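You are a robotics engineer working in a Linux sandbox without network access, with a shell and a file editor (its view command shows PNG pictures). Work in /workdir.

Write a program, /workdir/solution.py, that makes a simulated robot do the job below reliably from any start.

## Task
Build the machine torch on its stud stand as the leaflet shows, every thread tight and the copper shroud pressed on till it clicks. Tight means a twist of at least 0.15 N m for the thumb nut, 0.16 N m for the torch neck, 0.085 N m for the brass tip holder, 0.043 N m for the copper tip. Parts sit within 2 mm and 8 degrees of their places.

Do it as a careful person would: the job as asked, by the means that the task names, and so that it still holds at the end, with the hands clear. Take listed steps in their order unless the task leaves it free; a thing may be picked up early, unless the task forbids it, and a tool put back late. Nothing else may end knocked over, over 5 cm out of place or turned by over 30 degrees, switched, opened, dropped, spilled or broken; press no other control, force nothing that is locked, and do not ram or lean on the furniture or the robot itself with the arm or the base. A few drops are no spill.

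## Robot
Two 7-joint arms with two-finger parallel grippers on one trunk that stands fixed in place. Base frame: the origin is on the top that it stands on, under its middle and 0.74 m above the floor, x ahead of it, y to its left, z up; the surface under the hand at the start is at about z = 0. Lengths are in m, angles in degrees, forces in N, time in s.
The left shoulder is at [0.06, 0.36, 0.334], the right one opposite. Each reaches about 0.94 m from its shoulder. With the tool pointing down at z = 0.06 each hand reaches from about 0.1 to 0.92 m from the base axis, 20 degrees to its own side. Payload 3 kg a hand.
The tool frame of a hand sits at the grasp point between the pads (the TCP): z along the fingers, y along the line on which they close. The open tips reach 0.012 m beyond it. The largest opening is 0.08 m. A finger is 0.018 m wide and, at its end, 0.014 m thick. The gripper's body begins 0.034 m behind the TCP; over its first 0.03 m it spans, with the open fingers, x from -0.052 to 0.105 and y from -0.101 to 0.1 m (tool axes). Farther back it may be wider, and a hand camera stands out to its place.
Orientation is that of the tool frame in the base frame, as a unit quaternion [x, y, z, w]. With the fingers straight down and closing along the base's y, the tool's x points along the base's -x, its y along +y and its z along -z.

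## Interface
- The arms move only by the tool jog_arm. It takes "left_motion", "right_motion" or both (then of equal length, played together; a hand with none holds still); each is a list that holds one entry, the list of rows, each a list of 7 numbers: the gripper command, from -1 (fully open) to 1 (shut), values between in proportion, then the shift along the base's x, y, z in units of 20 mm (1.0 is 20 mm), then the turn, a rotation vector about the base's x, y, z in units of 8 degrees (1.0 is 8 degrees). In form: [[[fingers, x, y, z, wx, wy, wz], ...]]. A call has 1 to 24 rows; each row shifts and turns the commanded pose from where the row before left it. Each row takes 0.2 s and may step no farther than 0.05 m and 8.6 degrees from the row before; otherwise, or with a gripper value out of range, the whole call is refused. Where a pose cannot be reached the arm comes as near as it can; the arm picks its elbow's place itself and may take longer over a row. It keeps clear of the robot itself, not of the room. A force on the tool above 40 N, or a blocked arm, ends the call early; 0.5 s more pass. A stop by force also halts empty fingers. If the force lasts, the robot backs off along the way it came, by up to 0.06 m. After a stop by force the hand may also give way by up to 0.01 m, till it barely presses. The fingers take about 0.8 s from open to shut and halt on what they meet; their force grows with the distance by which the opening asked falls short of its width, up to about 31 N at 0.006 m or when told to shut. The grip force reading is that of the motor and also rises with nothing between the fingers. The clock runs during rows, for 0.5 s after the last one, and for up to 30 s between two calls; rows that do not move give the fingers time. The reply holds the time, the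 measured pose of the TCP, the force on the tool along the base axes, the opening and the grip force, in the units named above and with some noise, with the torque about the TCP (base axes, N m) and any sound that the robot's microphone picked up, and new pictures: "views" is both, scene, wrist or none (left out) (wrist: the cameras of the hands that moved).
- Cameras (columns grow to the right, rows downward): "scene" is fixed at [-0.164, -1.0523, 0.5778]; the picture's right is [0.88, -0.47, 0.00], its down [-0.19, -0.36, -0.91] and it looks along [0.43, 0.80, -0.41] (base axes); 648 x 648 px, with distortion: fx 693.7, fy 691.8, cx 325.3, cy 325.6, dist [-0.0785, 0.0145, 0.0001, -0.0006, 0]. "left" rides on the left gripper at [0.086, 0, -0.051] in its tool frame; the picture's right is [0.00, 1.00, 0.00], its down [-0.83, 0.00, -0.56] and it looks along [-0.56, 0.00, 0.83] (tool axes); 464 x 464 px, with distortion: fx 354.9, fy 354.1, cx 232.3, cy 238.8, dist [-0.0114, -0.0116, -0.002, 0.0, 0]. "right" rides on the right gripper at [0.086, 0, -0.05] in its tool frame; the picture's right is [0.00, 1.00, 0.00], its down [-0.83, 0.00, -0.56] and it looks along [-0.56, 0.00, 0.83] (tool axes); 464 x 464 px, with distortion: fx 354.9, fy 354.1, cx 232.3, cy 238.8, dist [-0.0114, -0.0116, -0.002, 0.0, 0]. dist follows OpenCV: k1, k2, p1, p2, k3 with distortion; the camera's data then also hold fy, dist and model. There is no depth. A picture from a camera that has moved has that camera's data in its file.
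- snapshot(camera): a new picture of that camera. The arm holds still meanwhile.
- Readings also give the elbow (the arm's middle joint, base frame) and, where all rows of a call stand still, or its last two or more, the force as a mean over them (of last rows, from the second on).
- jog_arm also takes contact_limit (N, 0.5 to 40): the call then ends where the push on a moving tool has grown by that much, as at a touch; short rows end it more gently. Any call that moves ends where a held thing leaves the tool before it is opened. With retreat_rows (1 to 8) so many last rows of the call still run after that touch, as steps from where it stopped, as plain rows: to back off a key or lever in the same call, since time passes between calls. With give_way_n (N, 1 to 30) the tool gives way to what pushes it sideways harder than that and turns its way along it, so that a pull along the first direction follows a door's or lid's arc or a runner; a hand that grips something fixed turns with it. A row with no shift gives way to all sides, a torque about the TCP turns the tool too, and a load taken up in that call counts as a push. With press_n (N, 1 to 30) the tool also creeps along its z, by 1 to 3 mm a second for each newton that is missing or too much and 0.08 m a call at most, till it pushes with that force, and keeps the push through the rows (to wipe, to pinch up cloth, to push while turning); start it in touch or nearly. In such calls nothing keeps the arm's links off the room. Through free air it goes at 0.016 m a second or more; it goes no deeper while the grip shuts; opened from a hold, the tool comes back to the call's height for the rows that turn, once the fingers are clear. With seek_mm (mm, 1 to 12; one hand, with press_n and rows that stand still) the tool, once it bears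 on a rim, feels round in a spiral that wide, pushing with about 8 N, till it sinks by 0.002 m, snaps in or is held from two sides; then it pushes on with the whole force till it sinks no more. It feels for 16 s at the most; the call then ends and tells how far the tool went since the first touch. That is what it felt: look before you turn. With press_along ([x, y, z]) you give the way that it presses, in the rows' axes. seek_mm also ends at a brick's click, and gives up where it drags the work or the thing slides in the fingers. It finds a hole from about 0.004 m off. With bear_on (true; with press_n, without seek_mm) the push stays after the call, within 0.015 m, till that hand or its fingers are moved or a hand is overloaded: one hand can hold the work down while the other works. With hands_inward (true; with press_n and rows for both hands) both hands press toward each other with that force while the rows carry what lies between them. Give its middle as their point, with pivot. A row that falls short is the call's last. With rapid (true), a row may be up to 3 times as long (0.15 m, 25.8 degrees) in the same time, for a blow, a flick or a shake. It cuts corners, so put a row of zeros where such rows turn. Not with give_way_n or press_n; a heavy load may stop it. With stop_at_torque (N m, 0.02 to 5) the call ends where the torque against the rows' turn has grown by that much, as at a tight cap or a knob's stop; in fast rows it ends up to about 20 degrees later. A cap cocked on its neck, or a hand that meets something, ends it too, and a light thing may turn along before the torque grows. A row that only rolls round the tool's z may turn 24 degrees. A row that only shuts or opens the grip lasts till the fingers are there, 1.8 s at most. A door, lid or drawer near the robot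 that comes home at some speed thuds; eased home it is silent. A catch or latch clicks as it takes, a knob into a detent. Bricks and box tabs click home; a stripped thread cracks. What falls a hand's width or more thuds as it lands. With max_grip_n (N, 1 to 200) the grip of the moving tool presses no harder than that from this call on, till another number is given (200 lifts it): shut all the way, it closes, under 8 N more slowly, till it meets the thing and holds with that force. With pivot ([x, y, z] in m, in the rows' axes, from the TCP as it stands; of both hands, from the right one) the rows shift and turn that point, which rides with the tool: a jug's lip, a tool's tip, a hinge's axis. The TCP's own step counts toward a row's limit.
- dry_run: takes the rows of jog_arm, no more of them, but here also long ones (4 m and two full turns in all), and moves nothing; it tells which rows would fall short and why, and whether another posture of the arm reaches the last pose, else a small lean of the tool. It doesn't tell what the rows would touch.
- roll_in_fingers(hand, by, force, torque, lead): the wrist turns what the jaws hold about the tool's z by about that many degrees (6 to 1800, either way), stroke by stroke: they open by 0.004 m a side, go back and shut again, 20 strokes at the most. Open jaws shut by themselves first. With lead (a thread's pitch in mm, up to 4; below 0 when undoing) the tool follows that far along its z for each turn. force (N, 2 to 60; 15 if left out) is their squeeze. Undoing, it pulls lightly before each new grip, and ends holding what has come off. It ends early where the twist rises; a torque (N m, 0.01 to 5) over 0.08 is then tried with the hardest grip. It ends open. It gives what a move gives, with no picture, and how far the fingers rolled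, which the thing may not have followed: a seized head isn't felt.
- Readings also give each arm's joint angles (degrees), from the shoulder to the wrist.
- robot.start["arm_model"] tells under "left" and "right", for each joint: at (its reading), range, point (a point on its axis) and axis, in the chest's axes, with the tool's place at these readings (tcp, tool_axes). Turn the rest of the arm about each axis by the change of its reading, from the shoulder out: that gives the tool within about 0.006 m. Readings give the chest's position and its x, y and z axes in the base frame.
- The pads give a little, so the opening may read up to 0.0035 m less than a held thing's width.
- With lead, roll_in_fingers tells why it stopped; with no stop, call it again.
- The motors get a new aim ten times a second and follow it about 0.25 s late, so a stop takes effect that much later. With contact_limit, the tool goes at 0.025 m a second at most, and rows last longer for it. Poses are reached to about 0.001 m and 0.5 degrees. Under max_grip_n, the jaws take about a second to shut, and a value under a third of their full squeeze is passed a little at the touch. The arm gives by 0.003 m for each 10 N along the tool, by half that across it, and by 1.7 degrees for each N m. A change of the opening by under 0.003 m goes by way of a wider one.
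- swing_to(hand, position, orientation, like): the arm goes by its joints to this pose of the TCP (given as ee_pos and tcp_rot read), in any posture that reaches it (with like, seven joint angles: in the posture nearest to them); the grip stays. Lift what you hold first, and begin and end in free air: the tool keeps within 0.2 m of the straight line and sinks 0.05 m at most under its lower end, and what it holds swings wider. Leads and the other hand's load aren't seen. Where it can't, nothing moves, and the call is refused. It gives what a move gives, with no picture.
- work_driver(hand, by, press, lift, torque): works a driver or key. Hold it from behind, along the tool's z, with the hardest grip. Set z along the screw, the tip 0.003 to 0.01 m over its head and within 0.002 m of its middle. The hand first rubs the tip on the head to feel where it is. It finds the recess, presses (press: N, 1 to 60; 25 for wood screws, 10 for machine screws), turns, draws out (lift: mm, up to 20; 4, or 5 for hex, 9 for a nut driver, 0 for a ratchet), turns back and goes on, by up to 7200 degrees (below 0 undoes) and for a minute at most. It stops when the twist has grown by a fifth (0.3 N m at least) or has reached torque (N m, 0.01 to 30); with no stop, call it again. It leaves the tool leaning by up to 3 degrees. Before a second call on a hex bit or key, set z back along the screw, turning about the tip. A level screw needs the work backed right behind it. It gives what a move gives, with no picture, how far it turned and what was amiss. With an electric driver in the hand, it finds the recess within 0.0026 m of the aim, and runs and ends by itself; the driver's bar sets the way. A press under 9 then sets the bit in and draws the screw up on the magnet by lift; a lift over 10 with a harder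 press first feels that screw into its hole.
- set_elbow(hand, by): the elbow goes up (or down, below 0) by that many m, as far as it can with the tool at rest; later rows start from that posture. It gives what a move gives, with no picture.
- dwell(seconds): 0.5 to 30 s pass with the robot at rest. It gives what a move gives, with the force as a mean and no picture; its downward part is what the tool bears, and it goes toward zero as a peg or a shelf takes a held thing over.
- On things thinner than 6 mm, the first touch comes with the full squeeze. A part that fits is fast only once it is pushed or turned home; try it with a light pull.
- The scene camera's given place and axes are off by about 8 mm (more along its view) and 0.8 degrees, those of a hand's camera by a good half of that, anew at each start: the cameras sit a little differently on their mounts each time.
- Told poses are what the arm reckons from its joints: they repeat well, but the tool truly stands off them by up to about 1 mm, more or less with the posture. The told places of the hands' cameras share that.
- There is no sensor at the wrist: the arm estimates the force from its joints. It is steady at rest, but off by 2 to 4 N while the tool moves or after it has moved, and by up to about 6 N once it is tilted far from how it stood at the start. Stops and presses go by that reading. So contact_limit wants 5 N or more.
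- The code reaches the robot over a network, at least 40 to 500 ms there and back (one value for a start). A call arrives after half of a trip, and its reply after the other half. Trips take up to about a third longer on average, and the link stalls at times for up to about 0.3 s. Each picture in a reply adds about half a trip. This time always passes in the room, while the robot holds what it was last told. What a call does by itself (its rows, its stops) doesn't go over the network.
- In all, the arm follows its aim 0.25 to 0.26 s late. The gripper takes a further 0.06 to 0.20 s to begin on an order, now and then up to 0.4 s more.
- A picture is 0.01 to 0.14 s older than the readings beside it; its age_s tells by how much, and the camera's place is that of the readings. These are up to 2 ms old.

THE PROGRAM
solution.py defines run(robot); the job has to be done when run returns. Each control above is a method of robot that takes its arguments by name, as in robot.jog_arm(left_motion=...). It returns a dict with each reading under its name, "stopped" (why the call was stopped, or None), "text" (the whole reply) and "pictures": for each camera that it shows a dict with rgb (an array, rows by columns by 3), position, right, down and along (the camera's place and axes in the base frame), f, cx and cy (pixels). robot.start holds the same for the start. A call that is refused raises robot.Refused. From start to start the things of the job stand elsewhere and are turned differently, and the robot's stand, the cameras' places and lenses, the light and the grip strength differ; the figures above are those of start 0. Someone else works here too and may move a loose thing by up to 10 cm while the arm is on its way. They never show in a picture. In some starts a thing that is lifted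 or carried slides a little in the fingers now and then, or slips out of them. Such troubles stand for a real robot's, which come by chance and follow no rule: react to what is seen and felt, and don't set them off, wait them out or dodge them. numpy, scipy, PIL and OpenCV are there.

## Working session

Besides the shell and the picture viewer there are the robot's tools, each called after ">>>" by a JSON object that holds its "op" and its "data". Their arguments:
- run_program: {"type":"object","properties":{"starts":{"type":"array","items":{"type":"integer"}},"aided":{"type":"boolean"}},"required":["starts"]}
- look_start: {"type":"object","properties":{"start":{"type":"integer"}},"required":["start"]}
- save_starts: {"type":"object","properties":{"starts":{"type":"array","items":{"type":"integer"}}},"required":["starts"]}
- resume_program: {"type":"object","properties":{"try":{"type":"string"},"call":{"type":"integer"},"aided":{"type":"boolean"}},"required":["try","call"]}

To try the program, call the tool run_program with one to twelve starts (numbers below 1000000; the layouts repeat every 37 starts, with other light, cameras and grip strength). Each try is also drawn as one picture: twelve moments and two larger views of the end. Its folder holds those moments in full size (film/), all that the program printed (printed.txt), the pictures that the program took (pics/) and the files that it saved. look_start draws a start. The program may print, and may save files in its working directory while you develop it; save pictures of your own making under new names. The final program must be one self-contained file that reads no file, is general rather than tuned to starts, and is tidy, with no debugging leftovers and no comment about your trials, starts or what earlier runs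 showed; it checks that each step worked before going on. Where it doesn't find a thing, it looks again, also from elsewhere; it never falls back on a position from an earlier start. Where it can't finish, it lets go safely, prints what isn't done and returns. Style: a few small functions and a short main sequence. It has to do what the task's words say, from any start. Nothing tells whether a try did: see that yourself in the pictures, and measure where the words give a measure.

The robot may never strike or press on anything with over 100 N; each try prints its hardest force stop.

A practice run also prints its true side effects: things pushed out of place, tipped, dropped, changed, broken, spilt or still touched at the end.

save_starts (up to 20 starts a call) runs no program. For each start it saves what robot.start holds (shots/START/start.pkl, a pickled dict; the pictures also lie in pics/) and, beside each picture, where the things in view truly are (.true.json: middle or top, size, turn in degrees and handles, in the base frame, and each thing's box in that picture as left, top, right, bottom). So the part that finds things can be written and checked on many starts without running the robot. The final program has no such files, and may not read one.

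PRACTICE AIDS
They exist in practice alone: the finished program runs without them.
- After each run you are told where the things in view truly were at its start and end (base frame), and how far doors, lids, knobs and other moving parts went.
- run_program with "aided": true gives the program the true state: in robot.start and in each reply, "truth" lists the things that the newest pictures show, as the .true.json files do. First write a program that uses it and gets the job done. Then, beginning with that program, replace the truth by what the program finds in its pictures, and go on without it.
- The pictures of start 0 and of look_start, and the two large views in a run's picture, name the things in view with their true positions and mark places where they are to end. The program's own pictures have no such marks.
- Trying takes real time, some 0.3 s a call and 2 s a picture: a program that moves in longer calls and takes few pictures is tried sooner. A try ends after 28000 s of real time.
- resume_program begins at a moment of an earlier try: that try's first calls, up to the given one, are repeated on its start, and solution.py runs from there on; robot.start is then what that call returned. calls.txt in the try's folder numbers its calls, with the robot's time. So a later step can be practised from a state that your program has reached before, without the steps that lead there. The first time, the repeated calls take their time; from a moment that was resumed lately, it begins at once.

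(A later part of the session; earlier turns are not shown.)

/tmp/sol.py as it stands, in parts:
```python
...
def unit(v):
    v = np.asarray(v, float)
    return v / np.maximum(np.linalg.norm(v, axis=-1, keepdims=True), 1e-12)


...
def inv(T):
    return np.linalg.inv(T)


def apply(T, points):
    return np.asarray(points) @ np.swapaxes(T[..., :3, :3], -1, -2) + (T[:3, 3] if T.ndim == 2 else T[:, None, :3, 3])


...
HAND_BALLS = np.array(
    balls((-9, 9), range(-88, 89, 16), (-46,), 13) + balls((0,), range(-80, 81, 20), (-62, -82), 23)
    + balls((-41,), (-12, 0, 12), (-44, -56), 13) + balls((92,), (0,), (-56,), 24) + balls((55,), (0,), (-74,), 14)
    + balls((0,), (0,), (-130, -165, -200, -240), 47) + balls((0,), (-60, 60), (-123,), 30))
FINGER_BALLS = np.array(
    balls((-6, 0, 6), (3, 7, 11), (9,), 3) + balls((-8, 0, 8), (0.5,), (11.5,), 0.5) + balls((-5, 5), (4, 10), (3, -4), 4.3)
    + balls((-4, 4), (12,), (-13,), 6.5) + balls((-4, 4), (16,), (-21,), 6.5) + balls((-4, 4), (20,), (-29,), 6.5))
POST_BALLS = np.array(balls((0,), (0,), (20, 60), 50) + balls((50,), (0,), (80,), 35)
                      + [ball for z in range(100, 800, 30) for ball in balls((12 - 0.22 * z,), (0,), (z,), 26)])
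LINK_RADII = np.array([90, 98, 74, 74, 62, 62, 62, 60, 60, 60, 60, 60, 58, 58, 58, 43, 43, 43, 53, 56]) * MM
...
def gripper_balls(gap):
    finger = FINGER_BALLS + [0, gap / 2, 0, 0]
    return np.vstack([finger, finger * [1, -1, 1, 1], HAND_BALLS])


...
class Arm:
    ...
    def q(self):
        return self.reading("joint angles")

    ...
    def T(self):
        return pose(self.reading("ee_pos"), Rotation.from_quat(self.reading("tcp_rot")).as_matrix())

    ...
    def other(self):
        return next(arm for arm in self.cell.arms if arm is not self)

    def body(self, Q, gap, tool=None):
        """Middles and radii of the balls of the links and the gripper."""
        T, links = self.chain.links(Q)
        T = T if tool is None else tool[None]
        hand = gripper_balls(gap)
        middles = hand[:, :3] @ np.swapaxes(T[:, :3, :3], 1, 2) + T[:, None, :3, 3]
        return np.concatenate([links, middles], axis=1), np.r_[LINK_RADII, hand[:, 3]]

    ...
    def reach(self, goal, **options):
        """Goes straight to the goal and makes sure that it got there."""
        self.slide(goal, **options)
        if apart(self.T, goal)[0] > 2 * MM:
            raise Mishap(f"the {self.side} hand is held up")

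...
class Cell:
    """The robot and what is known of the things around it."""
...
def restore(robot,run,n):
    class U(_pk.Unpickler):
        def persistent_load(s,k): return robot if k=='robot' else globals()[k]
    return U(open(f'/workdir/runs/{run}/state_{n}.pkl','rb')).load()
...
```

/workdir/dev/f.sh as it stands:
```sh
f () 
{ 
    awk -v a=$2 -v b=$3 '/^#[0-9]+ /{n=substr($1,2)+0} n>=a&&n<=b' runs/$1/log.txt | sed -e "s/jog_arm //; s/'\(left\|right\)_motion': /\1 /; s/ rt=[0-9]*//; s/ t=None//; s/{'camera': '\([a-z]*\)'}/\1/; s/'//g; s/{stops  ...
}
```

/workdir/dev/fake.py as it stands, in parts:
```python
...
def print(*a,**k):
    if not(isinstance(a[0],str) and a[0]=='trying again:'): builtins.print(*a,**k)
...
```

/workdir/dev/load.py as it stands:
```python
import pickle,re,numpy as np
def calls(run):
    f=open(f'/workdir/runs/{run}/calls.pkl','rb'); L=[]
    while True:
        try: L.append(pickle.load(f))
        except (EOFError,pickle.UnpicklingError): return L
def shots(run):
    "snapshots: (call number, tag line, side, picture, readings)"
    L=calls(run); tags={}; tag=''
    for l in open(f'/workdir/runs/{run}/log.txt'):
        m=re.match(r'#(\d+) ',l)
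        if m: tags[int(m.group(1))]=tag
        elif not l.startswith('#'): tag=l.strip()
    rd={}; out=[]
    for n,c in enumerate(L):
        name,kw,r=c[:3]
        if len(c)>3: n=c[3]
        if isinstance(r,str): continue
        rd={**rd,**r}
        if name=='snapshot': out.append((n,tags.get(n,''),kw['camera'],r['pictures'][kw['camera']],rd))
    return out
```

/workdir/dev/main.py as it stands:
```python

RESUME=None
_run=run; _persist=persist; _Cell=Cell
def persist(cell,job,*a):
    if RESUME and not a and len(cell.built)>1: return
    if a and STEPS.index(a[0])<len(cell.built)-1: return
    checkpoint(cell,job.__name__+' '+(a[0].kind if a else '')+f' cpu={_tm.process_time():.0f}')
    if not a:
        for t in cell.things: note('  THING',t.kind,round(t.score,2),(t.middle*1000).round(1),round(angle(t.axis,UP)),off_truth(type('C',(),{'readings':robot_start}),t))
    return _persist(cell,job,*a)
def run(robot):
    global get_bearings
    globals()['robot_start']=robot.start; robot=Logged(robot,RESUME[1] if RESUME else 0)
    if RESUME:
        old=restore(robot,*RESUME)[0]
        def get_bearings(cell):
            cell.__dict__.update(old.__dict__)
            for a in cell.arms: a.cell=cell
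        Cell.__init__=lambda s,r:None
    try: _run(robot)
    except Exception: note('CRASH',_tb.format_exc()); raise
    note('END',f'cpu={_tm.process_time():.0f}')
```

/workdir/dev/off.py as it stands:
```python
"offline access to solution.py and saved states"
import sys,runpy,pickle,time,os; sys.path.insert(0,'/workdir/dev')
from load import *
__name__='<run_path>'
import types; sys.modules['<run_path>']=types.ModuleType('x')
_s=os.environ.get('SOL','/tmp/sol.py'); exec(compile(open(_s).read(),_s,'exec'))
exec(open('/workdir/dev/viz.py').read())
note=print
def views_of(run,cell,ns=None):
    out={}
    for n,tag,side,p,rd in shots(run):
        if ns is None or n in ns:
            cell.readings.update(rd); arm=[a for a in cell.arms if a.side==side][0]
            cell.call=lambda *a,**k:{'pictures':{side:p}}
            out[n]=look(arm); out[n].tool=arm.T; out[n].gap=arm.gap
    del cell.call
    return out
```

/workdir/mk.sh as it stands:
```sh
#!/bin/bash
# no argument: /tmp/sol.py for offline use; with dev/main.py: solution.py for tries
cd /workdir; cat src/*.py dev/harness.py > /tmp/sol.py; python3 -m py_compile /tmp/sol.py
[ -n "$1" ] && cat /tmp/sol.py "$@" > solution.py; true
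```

```bash
cd /workdir; . dev/f.sh; for r in runs/029_*; do echo $r $(grep -ac REFUSED $r/log.txt); done; f 029_start37 181 215 210 | head -90
```

```text
runs/029_start37 80
runs/029_start48 10
runs/029_start76 2
runs/029_start82 2
#181 t=325.9 {left 1x[1, 0, 0, 0, 0, 0, 0]} p=[0.2048, -0.3684, 0.1103] F=[1.9, 0.7, -1.5] M=[0.08, -0.14, -0.1] g=0.0263 28.1N   
MISHAP the left hand is held up
#182 t=328.6 swing_to left[60, 49, 0, 66, 5, 74, 28] p=[0.4086, -0.2816, 0.1737] F=[0.0, 1.6, -4.5] M=[0.01, 0.06, -0.09] g=0.0263 27.7N   
#183 t=329.5 swing_to left[60, 52, 0, 67, 5, 70, 28] p=[0.4086, -0.2825, 0.1344] F=[-0.5, 0.1, -3.3] M=[0.08, 0.18, 0.12] g=0.0263 28.1N   
#184 t=332.4 {left 4x[1.0, -0.003, 0.002, -0.675, 0.0, 0.0, -0.0], contact_limit: 8} p=[0.4082, -0.2819, 0.0802] F=[0.2, 0.2, -2.0] M=[0.03, 0.21, 0.1] g=0.0263 27.9N   
#185 t=333.7 {left 3x[1.0, 0.0, 0.0, -0.115, -0.0, 0.0, -0.0], contact_limit: 6} p=[0.4081, -0.2821, 0.0735] F=[0.4, 0.4, -2.4] M=[0.06, 0.15, 0.1] g=0.0263 28.7N   
#186 t=336.4 {left 8x[1.0, 0.0, 0.0, -0.048, -0.0, 0.0, 0.0], contact_limit: 6} p=[0.4085, -0.2822, 0.0685] F=[0.1, 1.0, -2.9] M=[-0.06, 0.04, 0.01] g=0.0263 28.1N STOP 8 (left hand): TOUCH  
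#187 t=337.3 {left 1x[1, 0, 0, 0, 0, 0, 0]} p=[0.4086, -0.2823, 0.0685] F=[-0.1, 1.3, -1.9] M=[-0.08, 0.06, 0.05] g=0.0263 28.4N   
#188 t=338.9 {left 1x[0.06, 0.0, 0.0, 0.0, 0.0, 0.0, 0.0]} p=[0.4086, -0.2823, 0.0685] F=[-0.2, 1.4, -0.9] M=[-0.05, -0.09, 0.05] g=0.0372 0.1N   
#189 t=340.0 {left 2x[0.06, 0.058, -0.034, 0.369, -0.0, 0.0, 0.0]} p=[0.4108, -0.2837, 0.0838] F=[-0.5, 2.1, -2.6] M=[-0.11, 0.07, -0.09] g=0.0372 0.0N   
#190 t=341.1 {left 2x[0.06, 0.174, -0.101, 1.107, -0.0, 0.0, 0.0]} p=[0.4174, -0.2879, 0.1279] F=[0.5, 0.8, -1.9] M=[0.01, 0.23, 0.03] g=0.0372 0.0N   
ASIDE thumb nut [ 0.168 -0.348  0.008]
#191 t=361.3 swing_to left[60, 52, 0, 62, 6, 75, 28] p=[0.4172, -0.2884, 0.1683] F=[0.0, 1.5, -1.1] M=[-0.03, 0.15, 0.11] g=0.0372 0.1N   
#192 t=363.1 swing_to left[66, 63, 1, 56, 41, 85, 54] p=[0.224, -0.3481, 0.1048] F=[-1.1, 0.3, 1.0] M=[0.07, -0.16, 0.03] g=0.0372 0.1N   
#193 t=364.1 swing_to left[66, 68, 1, 53, 41, 83, 53] p=[0.2239, -0.348, 0.0652] F=[-1.1, 0.8, 0.7] M=[0.16, -0.1, -0.02] g=0.0372 0.0N   
#194 snapshot left   
#195 t=366.2 swing_to left[65, 60, 2, 57, 40, 87, 56] p=[0.2238, -0.3481, 0.1463] F=[0.4, 0.6, -0.1] M=[0.09, 0.04, -0.04] g=0.0372 0.0N   
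#196 t=369.6 swing_to left[52, 36, 14, 99, -3, 33, -51] p=[0.3557, -0.2899, 0.1567] F=[0.1, 0.9, -0.2] M=[-0.07, 0.14, -0.04] g=0.0372 0.0N   
#197 t=373.0 swing_to left[38, 13, 27, 140, -46, -20, -158] p=[0.1972, -0.2048, 0.2448] F=[0.8, -2.5, -1.5] M=[-0.1, 0.18, 0.0] g=0.0372 0.0N   
#- swing_to left[69, 39, 8, 126, -16, -30, -180] REFUSED it found no way there; nothing moved
#198 t=374.7 swing_to left[61, 32, 12, 129, -24, -27, -174] p=[0.1758, -0.272, 0.1497] F=[1.1, -0.7, 0.5] M=[0.0, 0.08, -0.01] g=0.0372 0.1N   
#- swing_to left[69, 39, 8, 126, -16, -30, -180] REFUSED it found no way there; nothing moved
#199 t=375.8 {left 2x[0.06, -0.205, -0.275, -1.12, 0.063, -0.148, 0.004]} p=[0.1731, -0.2764, 0.1313] F=[1.2, -1.4, -0.6] M=[0.01, 0.23, -0.11] g=0.0372 0.1N  {left hand out of reach, approached as far as the a
#200 t=377.2 swing_to left[61, 27, 11, 133, -27, -26, -171] p=[0.182, -0.2535, 0.1718] F=[0.0, -3.2, -1.8] M=[-0.01, 0.0, -0.1] g=0.0372 0.1N   
#201 t=379.9 swing_to left[76, 27, -1, 128, 25, -12, -96] p=[0.279, -0.2437, 0.1497] F=[1.0, -1.2, -1.6] M=[-0.06, 0.07, -0.1] g=0.0372 0.1N   
#202 t=382.7 swing_to left[92, 28, -13, 122, 78, 1, -22] p=[0.2648, -0.2192, 0.1281] F=[1.9, -0.6, -1.2] M=[-0.03, 0.2, 0.02] g=0.0372 0.1N   
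#203 t=385.2 swing_to left[107, 28, -24, 117, 131, 15, 53] p=[0.1765, -0.261, 0.145] F=[1.4, -1.8, -1.9] M=[-0.03, 0.2, -0.21] g=0.0372 0.1N   
#- swing_to left[107, 36, -24, 111, 135, 17, 52] REFUSED it found no way there; nothing moved
#- swing_to left[106, 34, -24, 112, 134, 16, 52] REFUSED it found no way there; nothing moved
#204 t=386.7 swing_to left[105, 32, -23, 114, 134, 15, 51] p=[0.172, -0.273, 0.1258] F=[1.2, -0.8, -0.2] M=[0.06, 0.17, -0.21] g=0.0372 0.2N   
#- swing_to left[107, 36, -24, 111, 135, 17, 52] REFUSED it found no way there; nothing moved
#- swing_to left[106, 34, -24, 112, 134, 16, 52] REFUSED it found no way there; nothing moved
#205 t=388.0 {left 1x[0.06, -0.108, -0.275, -0.51, 0.003, -0.008, -0.006]} p=[0.1715, -0.2741, 0.1207] F=[1.5, 0.2, 0.1] M=[-0.03, 0.18, -0.15] g=0.0372 0.1N  {left hand out of reach, approached as far as the a
#- swing_to left[107, 36, -24, 111, 135, 17, 52] REFUSED it found no way there; nothing moved
#206 t=389.1 {left 1x[0.06, -0.191, -0.462, -0.804, 0.009, -0.0, -0.0]} p=[0.1711, -0.275, 0.1198] F=[1.8, -0.1, -0.1] M=[-0.07, 0.23, -0.36] g=0.0372 0.1N  {left hand out of reach, approached as far as the arm
#- swing_to left[79, 34, 4, 106, 149, 7, 24] REFUSED it found no way there; nothing moved
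#- swing_to left[85, 34, -2, 108, 145, 9, 31] REFUSED it found no way there; nothing moved
#- swing_to left[91, 33, -8, 110, 142, 11, 37] REFUSED it found no way there; nothing moved
#- swing_to left[98, 33, -15, 111, 138, 13, 43] REFUSED it found no way there; nothing moved
#207 t=390.7 {left 1x[0.06, -0.001, -0.031, -0.464, 0.029, -0.051, -0.004]} p=[0.171, -0.275, 0.1188] F=[1.1, -0.6, -0.2] M=[0.01, 0.15, -0.13] g=0.0372 0.0N  {left hand out of reach, approached as far as the a
#- swing_to left[79, 34, 4, 106, 149, 7, 24] REFUSED it found no way there; nothing moved
#- swing_to left[85, 34, -2, 108, 145, 9, 31] REFUSED it found no way there; nothing moved
#- swing_to left[91, 33, -8, 110, 142, 11, 37] REFUSED it found no way there; nothing moved
#208 t=392.2 {left 1x[0.06, -0.03, -0.11, -0.703, 0.04, -0.063, 0.001]} p=[0.1709, -0.275, 0.119] F=[0.9, -0.7, -0.3] M=[-0.01, 0.19, -0.12] g=0.0372 0.0N  {left hand out of reach, approached as far as the arm 
#- swing_to left[76, 35, 7, 106, 151, 7, 21] REFUSED it found no way there; nothing moved
#- swing_to left[83, 34, 0, 107, 147, 9, 28] REFUSED it found no way there; nothing moved
#- swing_to left[90, 34, -7, 109, 143, 11, 35] REFUSED it found no way there; nothing moved
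#- swing_to left[97, 33, -14, 111, 139, 13, 42] REFUSED it found no way there; nothing moved
#209 t=394.0 {left 1x[0.06, 0.011, -0.038, -0.499, 0.023, -0.055, 0.001]} p=[0.1709, -0.275, 0.1189] F=[1.2, -0.7, -0.3] M=[0.06, 0.19, -0.14] g=0.0372 0.1N  {left hand out of reach, approached as far as the ar
#- swing_to left[76, 35, 7, 106, 151, 7, 21] REFUSED it found no way there; nothing moved
#- swing_to left[83, 34, 0, 107, 147, 9, 28] REFUSED it found no way there; nothing moved
#- swing_to left[90, 34, -7, 109, 143, 11, 35] REFUSED it found no way there; nothing moved
#210 t=395.5 {left 1x[0.06, -0.017, -0.101, -0.806, 0.04, -0.072, 0.007]} p=[0.1709, -0.275, 0.1189] F=[1.1, -0.9, -0.1] M=[0.06, 0.19, -0.13] g=0.0372 0.1N  {left hand out of reach, approached as far as the ar
#211 t=397.2 swing_to left[102, 17, -20, 124, 123, 11, 56] p=[0.1874, -0.2306, 0.199] F=[0.2, -2.1, -0.8] M=[-0.03, 0.03, -0.09] g=0.0372 0.1N   
#212 t=401.1 swing_to left[74, 25, 7, 128, 63, -8, -75] p=[0.2532, -0.2047, 0.1271] F=[0.5, -0.1, -2.5] M=[-0.11, 0.14, -0.11] g=0.0372 0.0N   
#213 t=404.9 swing_to left[48, 34, 31, 133, 3, -27, -205] p=[0.1763, -0.2605, 0.1445] F=[2.6, -1.2, -1.1] M=[-0.08, 0.36, -0.22] g=0.0372 0.0N   
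#- swing_to left[54, 42, 28, 126, 5, -29, -207] REFUSED it found no way there; nothing moved
#- swing_to left[54, 39, 27, 128, 2, -28, -204] REFUSED it found no way there; nothing moved
#214 t=406.3 swing_to left[54, 37, 26, 130, 0, -28, -201] p=[0.1722, -0.2732, 0.125] F=[2.6, -1.7, 0.2] M=[0.08, 0.25, -0.21] g=0.0372 0.0N   
#- swing_to left[54, 42, 28, 126, 5, -29, -207] REFUSED it found no way there; nothing moved
#- swing_to left[54, 39, 27, 128, 2, -28, -204] REFUSED it found no way there; nothing moved
#215 t=407.6 {left 1x[0.06, -0.112, -0.266, -0.512, 0.011, 0.001, -0.003]} p=[0.1714, -0.275, 0.1215] F=[1.6, -1.5, 0.0] M=[0.0, 0.2, -0.18] g=0.0372 0.1N  {left hand out of reach, approached as far as the arm 
#- swing_to left[54, 42, 28, 126, 5, -29, -207] REFUSED it found no way there; nothing moved
```

```bash
cd /workdir; grep -av "^#" runs/029_start37/log.txt | grep -av "stroke h\|THING\|False" | cut -c1-150 | sed -n 58,112p; cat dev/sh.py; cat dev/replay.py
```

```text
ASIDE thumb nut [ 0.167 -0.297  0.007]
   refresh torch neck True 0.66 [ 449.8 -286.2   42.6] [25.2  0.  -1.2] 0 <1 -0 -0 t0/0>
PICK torch neck right 7.2 20.0 [ 1.4  0.  71.2] 20
   home_in 0.72 0.64 [-0.1  0.1 -0.2] [ 0.  -0.  -0.1] <1 -0 -1 t0/0>
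   home_in 0.71 0.73 [-0.2  0.2 -0.4] [ 0.  -0.   0.2] <1 -0 -1 t0/0>
   check_grip 0.69 0.71 [-0.3  0.   0.3] [-0.4  0.1  0.4] -0.1  <1 -0 -0 t0/1>
RAKE thumb nut right [ 38.  -2.   2. 163.  -2.  72. -22.] [35.  0.  0.] 35 53
   check_grip 0.62 0.69 [-0.5 -0.1  0.2] [-0.5  0.  -0. ] -0.7  <-0 -0 -1 t35/35>
   check_grip 0.29 0.68 [ 0.3  0.1 -0. ] [-2.8  0.7 -2. ] -10.2 TURNED <0 -0 1 t27/28>
   refresh thumb nut True 0.46 [ 195.2 -305.9    7.3] [-1.5 -9.   0.4] 0 <0 0 -1 t0/0>
PICK thumb nut left 10.0 -20.0 [-1.4  0.  20.6] 20
   home_in 0.57 0.6 [-0.3 -0.4 -0.3] [-0.   0.  -0.2] <-0 -0 -1 t0/0>
   home_in 0.56 0.55 [-0.3 -0.4 -0.4] [-0.   0.  -0.2] <-0 -0 -1 t0/0>
   check_grip 0.27 0.31 [-0.1  0.2  0.1] [0.  0.1 0.3] 1.9  <0 -0 -1 t0/0>
CHECKPOINT mount insulating plate cpu=207 500
   refresh insulating plate True 0.79 [251.3  46.7  22.9] [-0.2 -0.2 -0.3] 0 <0 -0 -0 t0/0>
ASIDE die spring [ 0.322 -0.133  0.02 ]
   refresh die spring True 0.52 [ 321.6 -132.7   20. ] [-0.5 -0.  -0. ] 0 <-0 -1 -0 t0/0>
PICK die spring left 2.1 0.0 [ 0.   0.  20.5] 0
   home_in 0.69 0.72 [-0.3  0.  -1. ] [ 0.  -0.  -0.1] <-1 -1 -1 t0/0>
   home_in 0.64 0.6 [-0.1 -0.1 -1.1] [ 0.   0.  -0.1] <-1 -1 -1 t0/0>
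   check_grip 0.32 0.6 [-0.   0.1 -0.5] [ 0.2 -0.7 -2.3] 4.8 TURNED <-1 -0 1 t5/0>
   refresh insulating plate True 0.72 [251.3  46.5  22.6] [ 0.  -0.2 -0.2] 0 <0 -1 -0 t0/0>
ASIDE neck plate [ 0.379 -0.197  0.023]
   refresh neck plate True 0.68 [ 379.7 -196.3   22.8] [ 0.2  0.5 -0.1] 5 <1 -0 -0 t5/4>
PICK neck plate right 1.3 0.0 [14.  0. 21.] 5
   home_in 0.77 0.79 [ 0.1 -0.4  0.7] [ 0.2 -0.2 -0.1] <1 -1 1 t4/4>
   home_in 0.75 0.75 [ 0.2 -0.4  0.5] [ 0.2 -0.1 -0.1] <1 -1 0 t4/4>
   check_grip 0.71 0.71 [0.  0.1 0.3] [0.  0.2 0.4] 0.1  <0 -1 0 t4/5>
   refresh insulating plate True 0.83 [251.8  46.9  23.3] [0.6 0.5 0.6] 0 <1 -0 0 t0/0>
PICK insulating plate right 2.8 0.0 [-14.   0.   7.] 0
   home_in 0.92 0.93 [-0.2  0.1 -0.1] [-0. -0.  0.] <1 0 0 t0/0>
   home_in 0.88 0.85 [-0.2  0.  -0.2] [-0.  0.  0.] <1 -0 0 t0/0>
   check_grip 0.8 0.8 [-0.  -0.3  0.8] [ 0.  -0.3  0.8] 0.1  <0 0 -0 t0/0>
PUT insulating plate right [ -85.   24.  110.  170.  -52.   28. -196.]
   check_grip 0.78 0.77 [-0.   1.2  1. ] [0.1 0.7 0.1] -0.9  <1 -1 -1 t0/0>
   aim 1 0.68 [ 0.1 -0.3 -0.1] [-0.    0.   -0.02]
   check_grip 0.72 0.74 [-0.   0.1  1.1] [0.2 0.1 1.2] 0.4  <1 -1 -1 t0/0>
   aim 2 0.62 [-0.1 -0.4 -0.4] [0.   0.   0.12]
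   lower 45.3 of 62.8 [-0.6 -0.6]
   check_grip 0.76 0.77 [-0.   0.9  1. ] [0.1 0.9 1.1] 0.2  <1 -1 -1 t0/0>
   sought 45.3 [-0.2 -0.6]
   lower 45.3
   check_grip 0.76 0.78 [-0.   0.7  0.9] [0.  0.6 1. ] 0.2  <1 -1 -0 t0/0>
   sought 45.3 [-0.1 -0.5]
   lower 45.3
   check_grip 0.79 0.8 [-0.   0.3  1.1] [0.1 0.3 1.3] 0.6  <1 -1 -1 t0/0>
   aim 2 0.74 [-0.2  0.1  0.2] [ 0.   -0.    0.02]
   check_grip 0.6 0.53 [-0.   0.5  0.8] [0.1 0.5 1.1] 0.8  <1 -1 -1 t0/0>
   aim 3 0.74 [-0.1  0.1  0.2] [ 0.   -0.   -0.06]
   lower 60.3 of 62.8 [-0.4 -0.3]
   check_grip 0.75 0.75 [-0.   0.8  1.1] [0.1 0.8 1.2] 0.4  <1 -1 -1 t0/0>
   sought 43.5 [-0.1 -0.3]
   lower 43.5
   check_grip 0.74 0.75 [-0.   0.6  1.1] [0.1 0.5 1.2] 0.4  <1 -1 -1 t0/0>
import sys; sys.path.insert(0,'/workdir/dev')
from load import *
import cv2
run=sys.argv[1]; S=shots(run); want=[int(a) for a in sys.argv[2].split(',')] if len(sys.argv)>2 and sys.argv[2]!='all' else [s[0] for s in S]
z=float(sys.argv[3]) if len(sys.argv)>3 else 1; cols=int(sys.argv[4]) if len(sys.argv)>4 else 3
T=[]
for n,tag,side,p,rd in S:
    if n in want:
        im=(255*(p['rgb'][:,:,::-1]/255.)**0.7).astype('uint8')
        if p['down'][2]>0: im=im[::-1,::-1]
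        im=cv2.resize(im,(int(464*z),)*2,interpolation=cv2.INTER_AREA if z<1 else cv2.INTER_CUBIC); cv2.putText(im,f'{n} {side}',(3,14),0,0.5,(0,255,255),1); T.append(im)
cols=min(cols,len(T))
while len(T)%cols: T.append(T[0]*0)
cv2.imwrite('/tmp/a.png',np.vstack([np.hstack(T[i:i+cols]) for i in range(0,len(T),cols)]))
"replay(run, upto): runs the run's own code on its recorded replies; gives the frames at that call"
import sys,pickle,time,os,glob,types; sys.path.insert(0,'/workdir/dev')
from load import *
__name__='<run_path>'
sys.modules['<run_path>']=types.ModuleType('x')
RUN=sys.argv[1]; RUN=os.path.basename(glob.glob(f'/workdir/runs/{RUN}*')[0])
_p=f'/workdir/runs/{RUN}/solution.py' if os.path.exists(f'/workdir/runs/{RUN}/solution.py') and not os.environ.get('NEW') else '/tmp/sol.py'
exec(compile(open(_p).read(),_p,'exec'))
exec(open('/workdir/dev/viz.py').read())
class Halt(BaseException): pass
CALLS={c[3]:c for c in calls(RUN)}
REF={}
_n=0
for l in open(f'/workdir/runs/{RUN}/log.txt'):
    m=re.match(r'#(\d+) ',l)
    if m: _n=int(m.group(1))
    elif l.startswith('#- '): REF[_n]=REF.get(_n,0)+1
class Tape:
    class Refused(Exception): pass
    def __init__(s,n,upto): s.n=n; s.upto=upto; s.ref=dict(REF)
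    def note(s,*a): pass
    def __getattr__(s,name):
        def call(**kw):
            if s.n>=s.upto:
                f=sys._getframe(1); F={}
                while f: F.setdefault(f.f_code.co_name,dict(f.f_locals)); f=f.f_back
                raise Halt(F)
            if s.ref.get(s.n): s.ref[s.n]-=1; raise s.Refused('x')
            s.n+=1; c=CALLS[s.n]; assert c[0]==name,(s.n,c[0],name); return c[2]
        return call
def replay(upto):
    n=max(k for k in (int(f.split('_')[-1][:-4]) for f in glob.glob(f'/workdir/runs/{RUN}/state_*.pkl')) if k<upto)
    cell,_=restore(Tape(n,upto),RUN,n)
    try:
        if len(cell.built)==1: _persist(cell,clear_the_stand)
        for step in STEPS[len(cell.built)-1:]: _persist(cell,mount,step)
    except Halt as h: return cell,h.args[0]
    except Failed as e: return cell,{}
def truth(n,kind=''):
    return [(t['name'],np.array(t['centre'])*1000) for t in CALLS[n][2].get('truth',[]) if kind in t['name']]
```

```bash
cd /workdir; export OMP_NUM_THREADS=1; cat dev/load.py | head -30; cat > /tmp/g1.py <<'E'
exec(open('/workdir/dev/off.py').read())
import glob,re
for run in sorted(os.path.basename(r) for r in glob.glob('/workdir/runs/02[89]_*')):
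    n=sorted(int(f.split('_')[-1][:-4]) for f in glob.glob(f'/workdir/runs/{run}/state_*.pkl'))[0]
    old,_=restore(None,run,n); R=type('R',(),{'start':old.readings}); cell=Cell(R); last=None
    for c in calls(run):
        cell.readings.update({k:v for k,v in c[2].items() if k.startswith(('left_','right_'))})
        t=c[2].get('text','')
        m=re.search(r'(left|right) hand out of reach[^\n]*',t)
        if m:
            arm=cell.arms[m.group(1)=='right']; 
            if last is not None and np.abs(arm.q-last).max()<4: continue
            last=arm.q
            why=re.search(r'\(row \d+: ([^;]*);',t); why=why.group(1) if why else m.group(0)[-80:]
            P,r=arm.body(arm.q,arm.gap); P=P[0]; O,orr=arm.other.body(arm.other.q,arm.other.gap); O=O[0]
            def near(A,ra,B,rb,oa=0):
                D=np.linalg.norm(A[:,None]-B,axis=2)-ra[:,None]-rb; i,j=np.unravel_index(D.argmin(),D.shape); return f'{D.min()*1000:.0f}({i+oa},{j})'
            print(run,c[3],arm.side,arm.q.round().astype(int).tolist(),(arm.T[:3,3]*1000).round(),why[-28:],'own',near(P[16:],r[16:],P[:9],r[:9],16),'other',near(P[7:],r[7:],O,orr,7),'post',near(P[7:],r[7:],POST_BALLS[:,:3],POST_BALLS[:,3],7))
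print(len(LINK_RADII),len(FINGER_BALLS),[(i+20+2*len(FINGER_BALLS),(b*1000).round().tolist()) for i,b in enumerate(HAND_BALLS) if i>40])
E
./mk.sh; python3 /tmp/g1.py
```

```text
import pickle,re,numpy as np
def calls(run):
    f=open(f'/workdir/runs/{run}/calls.pkl','rb'); L=[]
    while True:
        try: L.append(pickle.load(f))
        except (EOFError,pickle.UnpicklingError): return L
def shots(run):
    "snapshots: (call number, tag line, side, picture, readings)"
    L=calls(run); tags={}; tag=''
    for l in open(f'/workdir/runs/{run}/log.txt'):
        m=re.match(r'#(\d+) ',l)
        if m: tags[int(m.group(1))]=tag
        elif not l.startswith('#'): tag=l.strip()
    rd={}; out=[]
    for n,c in enumerate(L):
        name,kw,r=c[:3]
        if len(c)>3: n=c[3]
        if isinstance(r,str): continue
        rd={**rd,**r}
        if name=='snapshot': out.append((n,tags.get(n,''),kw['camera'],r['pictures'][kw['camera']],rd))
    return out
028_start44 1862 right [42, 79, 8, 25, 24, 151, 32] [393.  80. 186.] the arm is stretched own 340(54,8) other 256(95,4) post 237(11,2)
029_start37 199 left [66, 34, 8, 128, -22, -28, -175] [ 173. -276.  131.]  would meet the robot's body own 233(16,8) other 31(95,2) post 62(18,2)
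029_start37 205 left [104, 32, -21, 113, 135, 15, 50] [ 172. -274.  121.]  would meet the robot's body own 316(16,8) other 30(95,2) post 63(10,17)
029_start37 215 left [57, 37, 21, 129, -4, -28, -196] [ 171. -275.  122.]  would meet the robot's body own 247(16,8) other 28(95,2) post 53(18,6)
029_start37 368 left [47, 34, 28, 122, -44, 10, -160] [ 173. -257.  106.]  would meet the robot's body own 230(16,8) other 22(120,3) post 107(18,7)
029_start37 376 left [31, 75, 70, 76, -48, 82, 68] [ 202. -304.  110.]  would meet the robot's body own 310(16,8) other 24(84,2) post 253(120,2)
029_start37 381 left [18, 53, 60, 117, -82, 31, -140] [ 174. -259.  111.]  would meet the robot's body own 224(16,8) other 23(120,3) post 135(18,2)
029_start37 392 left [56, 31, 20, 124, -30, 6, -170] [ 172. -257.  106.]  would meet the robot's body own 236(16,8) other 22(120,3) post 93(18,7)
029_start37 400 left [31, 75, 70, 76, -48, 82, 68] [ 202. -304.  110.]  would meet the robot's body own 310(16,8) other 25(84,2) post 252(120,2)
029_start37 405 left [18, 53, 59, 117, -81, 31, -141] [ 174. -258.  111.]  would meet the robot's body own 223(16,8) other 23(120,3) post 135(18,2)
029_start37 622 right [-53, 5, 84, 172, -30, 9, -210] [ 290. -167.   74.]  would meet the robot's body own 15(17,6) other 384(120,0) post 175(84,2)
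029_start37 645 right [-48, 5, 79, 172, -31, 8, -210] [ 290. -166.   73.]  would meet the robot's body own 13(17,6) other 384(120,0) post 175(84,2)
029_start37 1864 left [49, 34, 28, 101, -19, 52, -155] [ 243. -268.  162.] arm would meet the other arm own 291(16,8) other -2(127,6) post 181(15,14)
029_start48 101 left [72, 33, 4, 112, -7, 29, -124] [ 221. -258.   91.]  would meet the robot's body own 280(16,8) other 28(125,6) post 122(15,13)
029_start76 1279 left [45, 59, 37, 87, -2, 47, -101] [ 182. -323.   45.]  would meet the robot's body own 323(16,8) other 19(18,6) post 212(10,13)
029_start76 1303 left [44, 57, 37, 94, 0, 37, -93] [ 181. -322.   45.]  would meet the robot's body own 316(16,8) other 22(114,0) post 212(72,2)
029_start82 325 right [75, 26, 3, 120, -2, 34, 13] [183. 209. 100.]  would meet the robot's body own 267(16,8) other 30(83,2) post 94(15,14)
029_start82 655 right [79, 52, 4, 100, -43, 113, -16] [261.  20.  82.]  would meet the robot's body own 275(16,8) other 21(125,0) post 54(113,2)
20 26 [(113, [0.0, 80.0, -82.0, 23.0]), (114, [-41.0, -12.0, -44.0, 13.0]), (115, [-41.0, -12.0, -56.0, 13.0]), (116, [-41.0, 0.0, -44.0, 13.0]), (117, [-41.0, 0.0, -56.0, 13.0]), (118, [-41.0, 12.0, -44.0, 13.0]), (119, [-41.0, 12.0, -56.0, 13.0]), (120, [92.0, 0.0, -56.0, 24.0]), (121, [55.0, 0.0, -74.0, 14.0]), (122, [0.0, 0.0, -130.0, 47.0]), (123, [0.0, 0.0, -165.0, 47.0]), (124, [0.0, 0.0, -200.0, 47.0]), (125, [0.0, 0.0, -240.0, 47.0]), (126, [0.0, -60.0, -123.0, 30.0]), (127, [0.0, 60.0, -123.0, 30.0])]
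```

```bash
cd /workdir; export OMP_NUM_THREADS=1; grep -al "out of reach" runs/*/log.txt | tr '\n' ' '; cat > /tmp/g1.py <<'E'
exec(open('/workdir/dev/off.py').read())
import glob,re
base=pickle.load(open('/workdir/shots/0/start.pkl','rb')) if os.path.exists('/workdir/shots/0/start.pkl') else None
EV=[]
for run in sorted(os.path.basename(r) for r in glob.glob('/workdir/runs/0*') if os.path.exists(r+'/calls.pkl') and b'out of reach' in open(r+'/log.txt','rb').read()):
    st=int(run.split('start')[1]); f=f'/workdir/shots/{st}/start.pkl'
    start=pickle.load(open(f if os.path.exists(f) else f'/workdir/shots/{st%37}/start.pkl','rb'))
    R=type('R',(),{'start':start}); cell=Cell(R); last=None
    for c in calls(run):
        if isinstance(c[2],str): continue
        cell.readings.update({k:v for k,v in c[2].items() if k.startswith(('left_','right_'))})
        t=c[2].get('text','')
        m=re.search(r'(left|right) hand out of reach[^\n]*',t)
        if m and 'meet' in t:
            arm=cell.arms[m.group(1)=='right']; 
            if last is not None and np.abs(arm.q-last).max()<3: continue
            last=arm.q
            why=re.search(r'meet ([^;]*);',t).group(1)
            P,r=arm.body(arm.q,arm.gap); P=P[0]; O,orr=arm.other.body(arm.other.q,arm.other.gap); O=O[0]
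            def near(A,ra,B,rb,oa=0):
                D=np.linalg.norm(A[:,None]-B,axis=2)-ra[:,None]-rb; i,j=np.unravel_index(D.argmin(),D.shape); return D.min(),i+oa,j,B[j]
            N=[near(P[16:],r[16:],P[:9],r[:9],16),near(P[7:],r[7:],O,orr,7),near(P[7:],r[7:],POST_BALLS[:,:3],POST_BALLS[:,3],7)]; k=int(np.argmin([n[0] for n in N])); d,i,j,B=N[k]
            print(run,c[3] if len(c)>3 else '',arm.side[0],why[-9:],['own','other','post'][k],round(d*1000),'ball',i,(gripper_balls(arm.gap)[i-20]*1000).round().tolist() if i>=20 else '','vs',j,'dir in tool',unit(apply(inv(arm.T),B)-apply(inv(arm.T),P[i])).round(1),'world',unit(P[i]-B).round(1))
E
python3 /tmp/g1.py
```

```text
runs/012_start24/log.txt runs/014_start24/log.txt runs/016_start24/log.txt runs/021_start24/log.txt runs/028_start44/log.txt runs/029_start37/log.txt runs/029_start48/log.txt runs/029_start76/log.txt runs/029_start82/log.txt 016_start24 574 l ot's body post -2 ball 12  vs 16 dir in tool [1.  0.2 0.1] world [-0.1  1.   0.1]
021_start24 690 l other arm other 15 ball 18  vs 3 dir in tool [-0.5 -0.7  0.5] world [0.7 0.5 0.5]
029_start37 199 l ot's body other 31 ball 95 [9.0, 88.0, -46.0, 13.0] vs 2 dir in tool [0.4 0.2 0.9] world [0.2 0.9 0.3]
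029_start37 205 l ot's body other 30 ball 95 [9.0, 88.0, -46.0, 13.0] vs 2 dir in tool [0.6 0.2 0.8] world [0.2 1.  0.2]
029_start37 215 l ot's body other 28 ball 95 [9.0, 88.0, -46.0, 13.0] vs 2 dir in tool [0.5 0.2 0.8] world [0.2 1.  0.2]
029_start37 368 l ot's body other 22 ball 120 [92.0, 0.0, -56.0, 24.0] vs 3 dir in tool [ 0.3  0.9 -0. ] world [ 0.9  0.3 -0.1]
029_start37 376 l ot's body other 24 ball 84 [9.0, -88.0, -46.0, 13.0] vs 2 dir in tool [ 0.8 -0.3  0.5] world [ 1.  -0.2  0.2]
029_start37 381 l ot's body other 23 ball 120 [92.0, 0.0, -56.0, 24.0] vs 3 dir in tool [0.3 0.9 0. ] world [ 0.9  0.3 -0.1]
029_start37 392 l ot's body other 22 ball 120 [92.0, 0.0, -56.0, 24.0] vs 3 dir in tool [ 0.4  0.9 -0. ] world [ 0.9  0.3 -0.2]
029_start37 400 l ot's body other 25 ball 84 [9.0, -88.0, -46.0, 13.0] vs 2 dir in tool [ 0.8 -0.3  0.5] world [ 1.  -0.2  0.1]
029_start37 405 l ot's body other 23 ball 120 [92.0, 0.0, -56.0, 24.0] vs 3 dir in tool [0.3 0.9 0. ] world [ 0.9  0.3 -0.1]
029_start37 622 r ot's body own 15 ball 17  vs 6 dir in tool [-0.9 -0.5  0. ] world [0.5 0.9 0. ]
029_start37 645 r ot's body own 13 ball 17  vs 6 dir in tool [-0.8 -0.6  0. ] world [0.6 0.8 0. ]
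029_start37 670 r ot's body own 12 ball 17  vs 6 dir in tool [-0.8 -0.5  0. ] world [0.5 0.8 0. ]
029_start37 1864 l other arm other -2 ball 127 [0.0, 60.0, -123.0, 30.0] vs 6 dir in tool [-0.   0.8 -0.5] world [ 0.7  0.4 -0.5]
029_start48 101 l ot's body other 28 ball 125 [0.0, 0.0, -240.0, 47.0] vs 6 dir in tool [-0.2  1.   0. ] world [ 0.6  0.8 -0. ]
029_start76 1279 l ot's body other 19 ball 18  vs 6 dir in tool [-0.7  0.7 -0.1] world [ 0.5  0.8 -0.5]
029_start76 1303 l ot's body other 22 ball 114 [-41.0, -12.0, -44.0, 13.0] vs 0 dir in tool [-0.6  0.   0.8] world [0.8 0.4 0.4]
029_start82 325 r ot's body other 30 ball 83 [-9.0, 88.0, -46.0, 13.0] vs 2 dir in tool [-0.7  0.7  0. ] world [ 0.4 -0.9  0. ]
029_start82 655 r ot's body other 21 ball 125 [0.0, 0.0, -240.0, 47.0] vs 0 dir in tool [-0.2  0.  -1. ] world [ 0.5 -0.8  0.2]
```

```bash
cd /workdir; . dev/f.sh; f 029_start37 1852 1872 230; f 029_start82 648 657 200;  grep -av "^#" runs/029_start82/log.txt | grep -av "stroke h\|False" | cut -c1-150 | grep -a "nut\|grip\|home\|aim\|lower\|HAND\|place" | tail -32
```

```text
#1852 t=3153.7 swing_to left[66, 9, 1, 114, 0, 57, -12] p=[0.2912, -0.1797, 0.2858] F=[-0.5, -1.0, -1.9] M=[0.21, -0.03, -0.09] g=0.019 0.0N   
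#1853 t=3155.2 swing_to left[74, 24, 0, 113, 1, 42, -17] p=[0.2339, -0.2361, 0.1643] F=[1.2, -1.3, -0.6] M=[0.08, 0.05, -0.03] g=0.019 0.1N   
#1854 t=3156.2 swing_to left[74, 28, 0, 113, 1, 37, -17] p=[0.2345, -0.237, 0.1251] F=[0.5, -0.6, -0.6] M=[0.22, 0.15, 0.12] g=0.019 0.0N   
#1855 snapshot left   
#1856 t=3158.5 swing_to left[72, 20, 2, 111, 0, 47, -16] p=[0.2346, -0.237, 0.2052] F=[0.7, 0.4, -1.0] M=[0.03, 0.0, 0.0] g=0.019 0.2N   
#1857 t=3160.0 swing_to left[59, 10, 2, 111, 0, 47, -41] p=[0.375, -0.1913, 0.3207] F=[-0.2, -1.3, -0.7] M=[0.08, -0.11, 0.0] g=0.019 0.1N   
#1858 t=3161.0 swing_to left[59, 11, 2, 109, 0, 45, -46] p=[0.3814, -0.2098, 0.337] F=[-0.2, 0.3, -1.8] M=[-0.17, -0.07, 0.04] g=0.019 0.1N   
#1859 t=3164.4 swing_to left[49, 38, 19, 87, -22, 56, -153] p=[0.3861, -0.2775, 0.1944] F=[0.7, 0.0, 0.2] M=[0.02, -0.04, 0.06] g=0.019 0.1N   
#1860 t=3165.9 swing_to left[48, 38, 28, 101, -22, 49, -153] p=[0.242, -0.2674, 0.1244] F=[1.0, 0.2, -0.8] M=[0.01, 0.07, 0.08] g=0.019 0.0N   
#1861 snapshot left   
   refresh copper shroud True 0.86 [ 234.2 -252.9   28.9] [-0.3  0.2  0.2] 0 <0 0 -0 t0/0>
PICK copper shroud left 0.3 0.0 [ 0.  0. 31.] 0
#1862 t=3168.1 {left 1x[0.097, 0.0, 0.0, 0.0, 0.0, 0.0, 0.0]} p=[0.2428, -0.2674, 0.1243] F=[0.2, 0.1, -0.7] M=[0.04, 0.07, 0.02] g=0.036 0.1N   
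MISHAP the hand finds no way to the copper shroud
#1863 t=3170.9 {left 1x[-0.05, 0.0, 0.0, 0.0, 0.0, 0.0, 0.0]} p=[0.2428, -0.2674, 0.1243] F=[0.4, -0.3, -0.7] M=[0.03, 0.07, -0.03] g=0.042 0.0N   
#1864 t=3172.2 {left 3x[-0.05, 0.015, -0.027, 1.0, -0.0, -0.0, -0.0]} p=[0.243, -0.2677, 0.1619] F=[0.3, -0.1, 0.3] M=[0.05, -0.12, 0.06] g=0.042 0.1N  {left hand out of reach, approached as far as the arm can: row 3 (row 3: the a
#1865 t=3173.9 swing_to left[50, 37, 27, 101, -21, 48, -153] p=[0.2422, -0.2669, 0.1244] F=[-0.3, 0.7, 0.3] M=[0.11, -0.08, 0.12] g=0.042 0.0N   
#1866 snapshot left   
#1867 t=3177.0 swing_to left[44, -11, 7, 101, -21, 49, -153] p=[0.4721, -0.09, 0.6468] F=[1.7, -3.2, -2.4] M=[0.11, -0.11, 0.13] g=0.042 0.1N   
#1868 t=3181.1 swing_to left[74, 20, 0, 112, 1, 47, -17] p=[0.2345, -0.2363, 0.2045] F=[0.8, 0.0, 1.1] M=[0.01, 0.03, 0.02] g=0.042 0.1N   
#1869 t=3182.2 swing_to left[74, 28, 0, 113, 1, 37, -17] p=[0.2343, -0.236, 0.1251] F=[0.6, -1.0, 0.5] M=[-0.02, 0.03, 0.09] g=0.042 0.0N   
#1870 snapshot left   
   refresh copper shroud True 0.87 [ 234.3 -252.9   28.9] [ 0. -0. -0.] 0 <0 0 -0 t0/0>
PICK copper shroud left 1.7 0.0 [ 0.  0. 36.] 0
#1871 t=3184.3 {left 1x[0.097, 0.0, 0.0, 0.0, 0.0, 0.0, 0.0]} p=[0.2343, -0.236, 0.125] F=[0.9, -0.8, 0.4] M=[0.01, 0.05, 0.13] g=0.036 0.0N   
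#1872 t=3185.8 swing_to left[73, 20, 1, 112, 1, 46, -17] p=[0.234, -0.2364, 0.2051] F=[0.7, -0.2, -1.6] M=[0.06, -0.03, 0.0] g=0.036 0.0N   
#648 t=1032.2 {right 1x[1.0, 0.0, 0.0, -0.8, -0.0, 0.0, 0.0]} p=[0.2886, -0.0287, 0.0997] F=[-0.1, 1.4, 0.0] M=[0.15, 0.29, -0.24] g=0.0207 25.0N   
#649 snapshot right   
   check_grip 0.31 0.32 [0.9 0.3 0. ] [0.7 0.3 0.2] 4.6  <0 -0 -5 t0/179>
   aim 3 0.58 [ 0.5 -0.3  0.5] [ 0.    0.   -0.11]
#650 t=1034.1 {right 1x[1.0, 0.008, 0.021, -0.147, 0.0, 0.0, 0.014]} p=[0.2889, -0.028, 0.0972] F=[1.8, 1.8, -1.4] M=[0.04, 0.22, -0.34] g=0.0207 24.8N   
#651 t=1035.6 {right 4x[1.0, 0.0, 0.0, -0.104, 0.0, 0.0, 0.0], contact_limit: 6} p=[0.2888, -0.0282, 0.0887] F=[1.6, 2.1, -1.0] M=[0.12, 0.16, -0.24] g=0.0207 24.6N   
#652 t=1037.7 {right 7x[1.0, 0.0, 0.0, -0.052, 0.0, 0.0, 0.0], contact_limit: 6} p=[0.2887, -0.0281, 0.0818] F=[1.9, 1.3, 1.0] M=[0.28, 0.43, -0.29] g=0.0207 24.8N   
   lower -2.1 of 10.4 [0.1 0.1]
#653 t=1038.8 {right 1x[0.228, 0.0, 0.0, 0.0, 0.0, 0.0, 0.0]} p=[0.2887, -0.0281, 0.0818] F=[1.6, 1.4, 0.5] M=[0.21, 0.4, -0.27] g=0.0304 0.0N   
#654 t=1040.0 {right 2x[0.228, -0.188, 0.325, -0.002, 0.0, 0.0, 0.0]} p=[0.2807, -0.0154, 0.0821] F=[1.6, 1.2, 1.0] M=[0.37, 0.23, -0.42] g=0.0304 0.0N   
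#655 t=1041.1 {right 2x[0.228, -0.563, 0.974, -0.005, 0.0, 0.0, 0.0]} p=[0.2606, 0.0199, 0.0816] F=[1.4, 0.8, -0.9] M=[-0.04, 0.16, -0.1] g=0.0304 0.0N  {right hand out of reach, approached as far as 
#656 snapshot right   
   in place 0.14 [ 0.6 -0.2  6.4] 0.7 <0 0 5 t1/180>
#657 t=1044.8 swing_to right[67, 18, 2, 125, -21, 80, -86] p=[0.2693, -0.0106, 0.1482] F=[2.1, 1.3, -0.3] M=[-0.09, 0.17, -0.26] g=0.0304 0.1N   
   refresh thumb nut True 0.41 [ 380.  -230.3   20.2] [ 0.1 -0.4  2.3] 1 <0 -0 0 t1/0>
PICK thumb nut right 1.6 0.0 [ 0.   0.  14.8] 1
   home_in 0.49 0.24 [-0.1  0.2  0.2] [-0.1 -0.2  0. ] <-0 -0 0 t1/0>
   home_in 0.45 0.4 [-0.   0.6 -0.1] [ 0.3 -0.1  0. ] <0 0 0 t2/0>
   check_grip 0.47 0.6 [-0.  -0.7  0.8] [ 0.1 -0.6  0.5] 4.3  <0 1 -1 t2/1>
PUT thumb nut right [  47.  -10.   -2.  170.   -1.   20. -179.]
   check_grip 0.38 0.53 [-0.  -0.4  0.1] [-0.  -1.   0.2] 0.5  <0 0 0 t0/1>
   aim 2 0.53 [-0.  -0.7  0.6] [-0.    0.   -0.06]
   check_grip 0.41 0.58 [ 0.  -0.3  0.3] [ 0.2 -0.4  0.5] 4.8 TURNED <-1 1 0 t5/1>
   aim 3 0.53 [-0.1 -0.8  0.7] [-0.    0.   -0.11]
   lower -0.1 of 10.4 [-0.2  0.7]
   in place 0.46 [-0.3 -0.   6.7] 4.4 <-1 0 0 t4/0>
   home_in 0.7 0.68 [-0.2  1.3 -1.6] [-0.  0.  0.] <-0 1 -1 t0/0>
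   home_in 0.67 0.58 [-0.2  1.5 -1.5] [-0.  0.  0.] <-1 1 -1 t0/0>
   in place 0.7 [-0.4  0.6  1.3] 0.3 <-1 1 -1 t0/0>
   home_in 0.76 0.71 [ 0.3 -0.1 -0.9] [-0.  -0.  -0.2] <-0 1 -1 t0/0>
   home_in 0.7 0.6 [ 0.3  0.1 -0.6] [-0.   0.  -0.2] <-0 1 -1 t0/0>
CHECKPOINT mount thumb nut cpu=105 610
   refresh thumb nut True 0.28 [ 425.2 -148.8   10.7] [-0.6  4.3 -1. ] 90 <-1 4 -0 t90/90>
PICK thumb nut right 4.0 90.0 [4.  0.  8.8] 0
   home_in 0.27 0.23 [-0.1  0.3 -0.6] [0.  0.  2.2] <-1 4 -1 t90/90>
   home_in 0.31 0.35 [-0.7  0.1  0.4] [-0.  -0.   2.5] <-1 4 0 t90/90>
   check_grip 0.27 0.31 [-0.  -0.2 -0. ] [ 0.2 -0.2 -0. ] -6.8  <-2 4 -0 t90/90>
PUT thumb nut right [ 80.  46.   3. 104. -43. 114. -18.]
   check_grip 0.42 0.41 [-0.   0.   0.3] [-0.5  0.1  0.6] 1.5  <0 -1 -6 t0/179>
   aim 2 0.57 [ 0.6 -0.5  0.4] [ 0.    0.   -0.22]
   check_grip 0.31 0.32 [0.9 0.3 0. ] [0.7 0.3 0.2] 4.6  <0 -0 -5 t0/179>
   aim 3 0.58 [ 0.5 -0.3  0.5] [ 0.    0.   -0.11]
   lower -2.1 of 10.4 [0.1 0.1]
   in place 0.14 [ 0.6 -0.2  6.4] 0.7 <0 0 5 t1/180>
   in place 0.19 [ 1.1 -0.5  7.8] 2.1 <1 -0 6 t2/180>
MISHAP the thumb nut is not in its place
```

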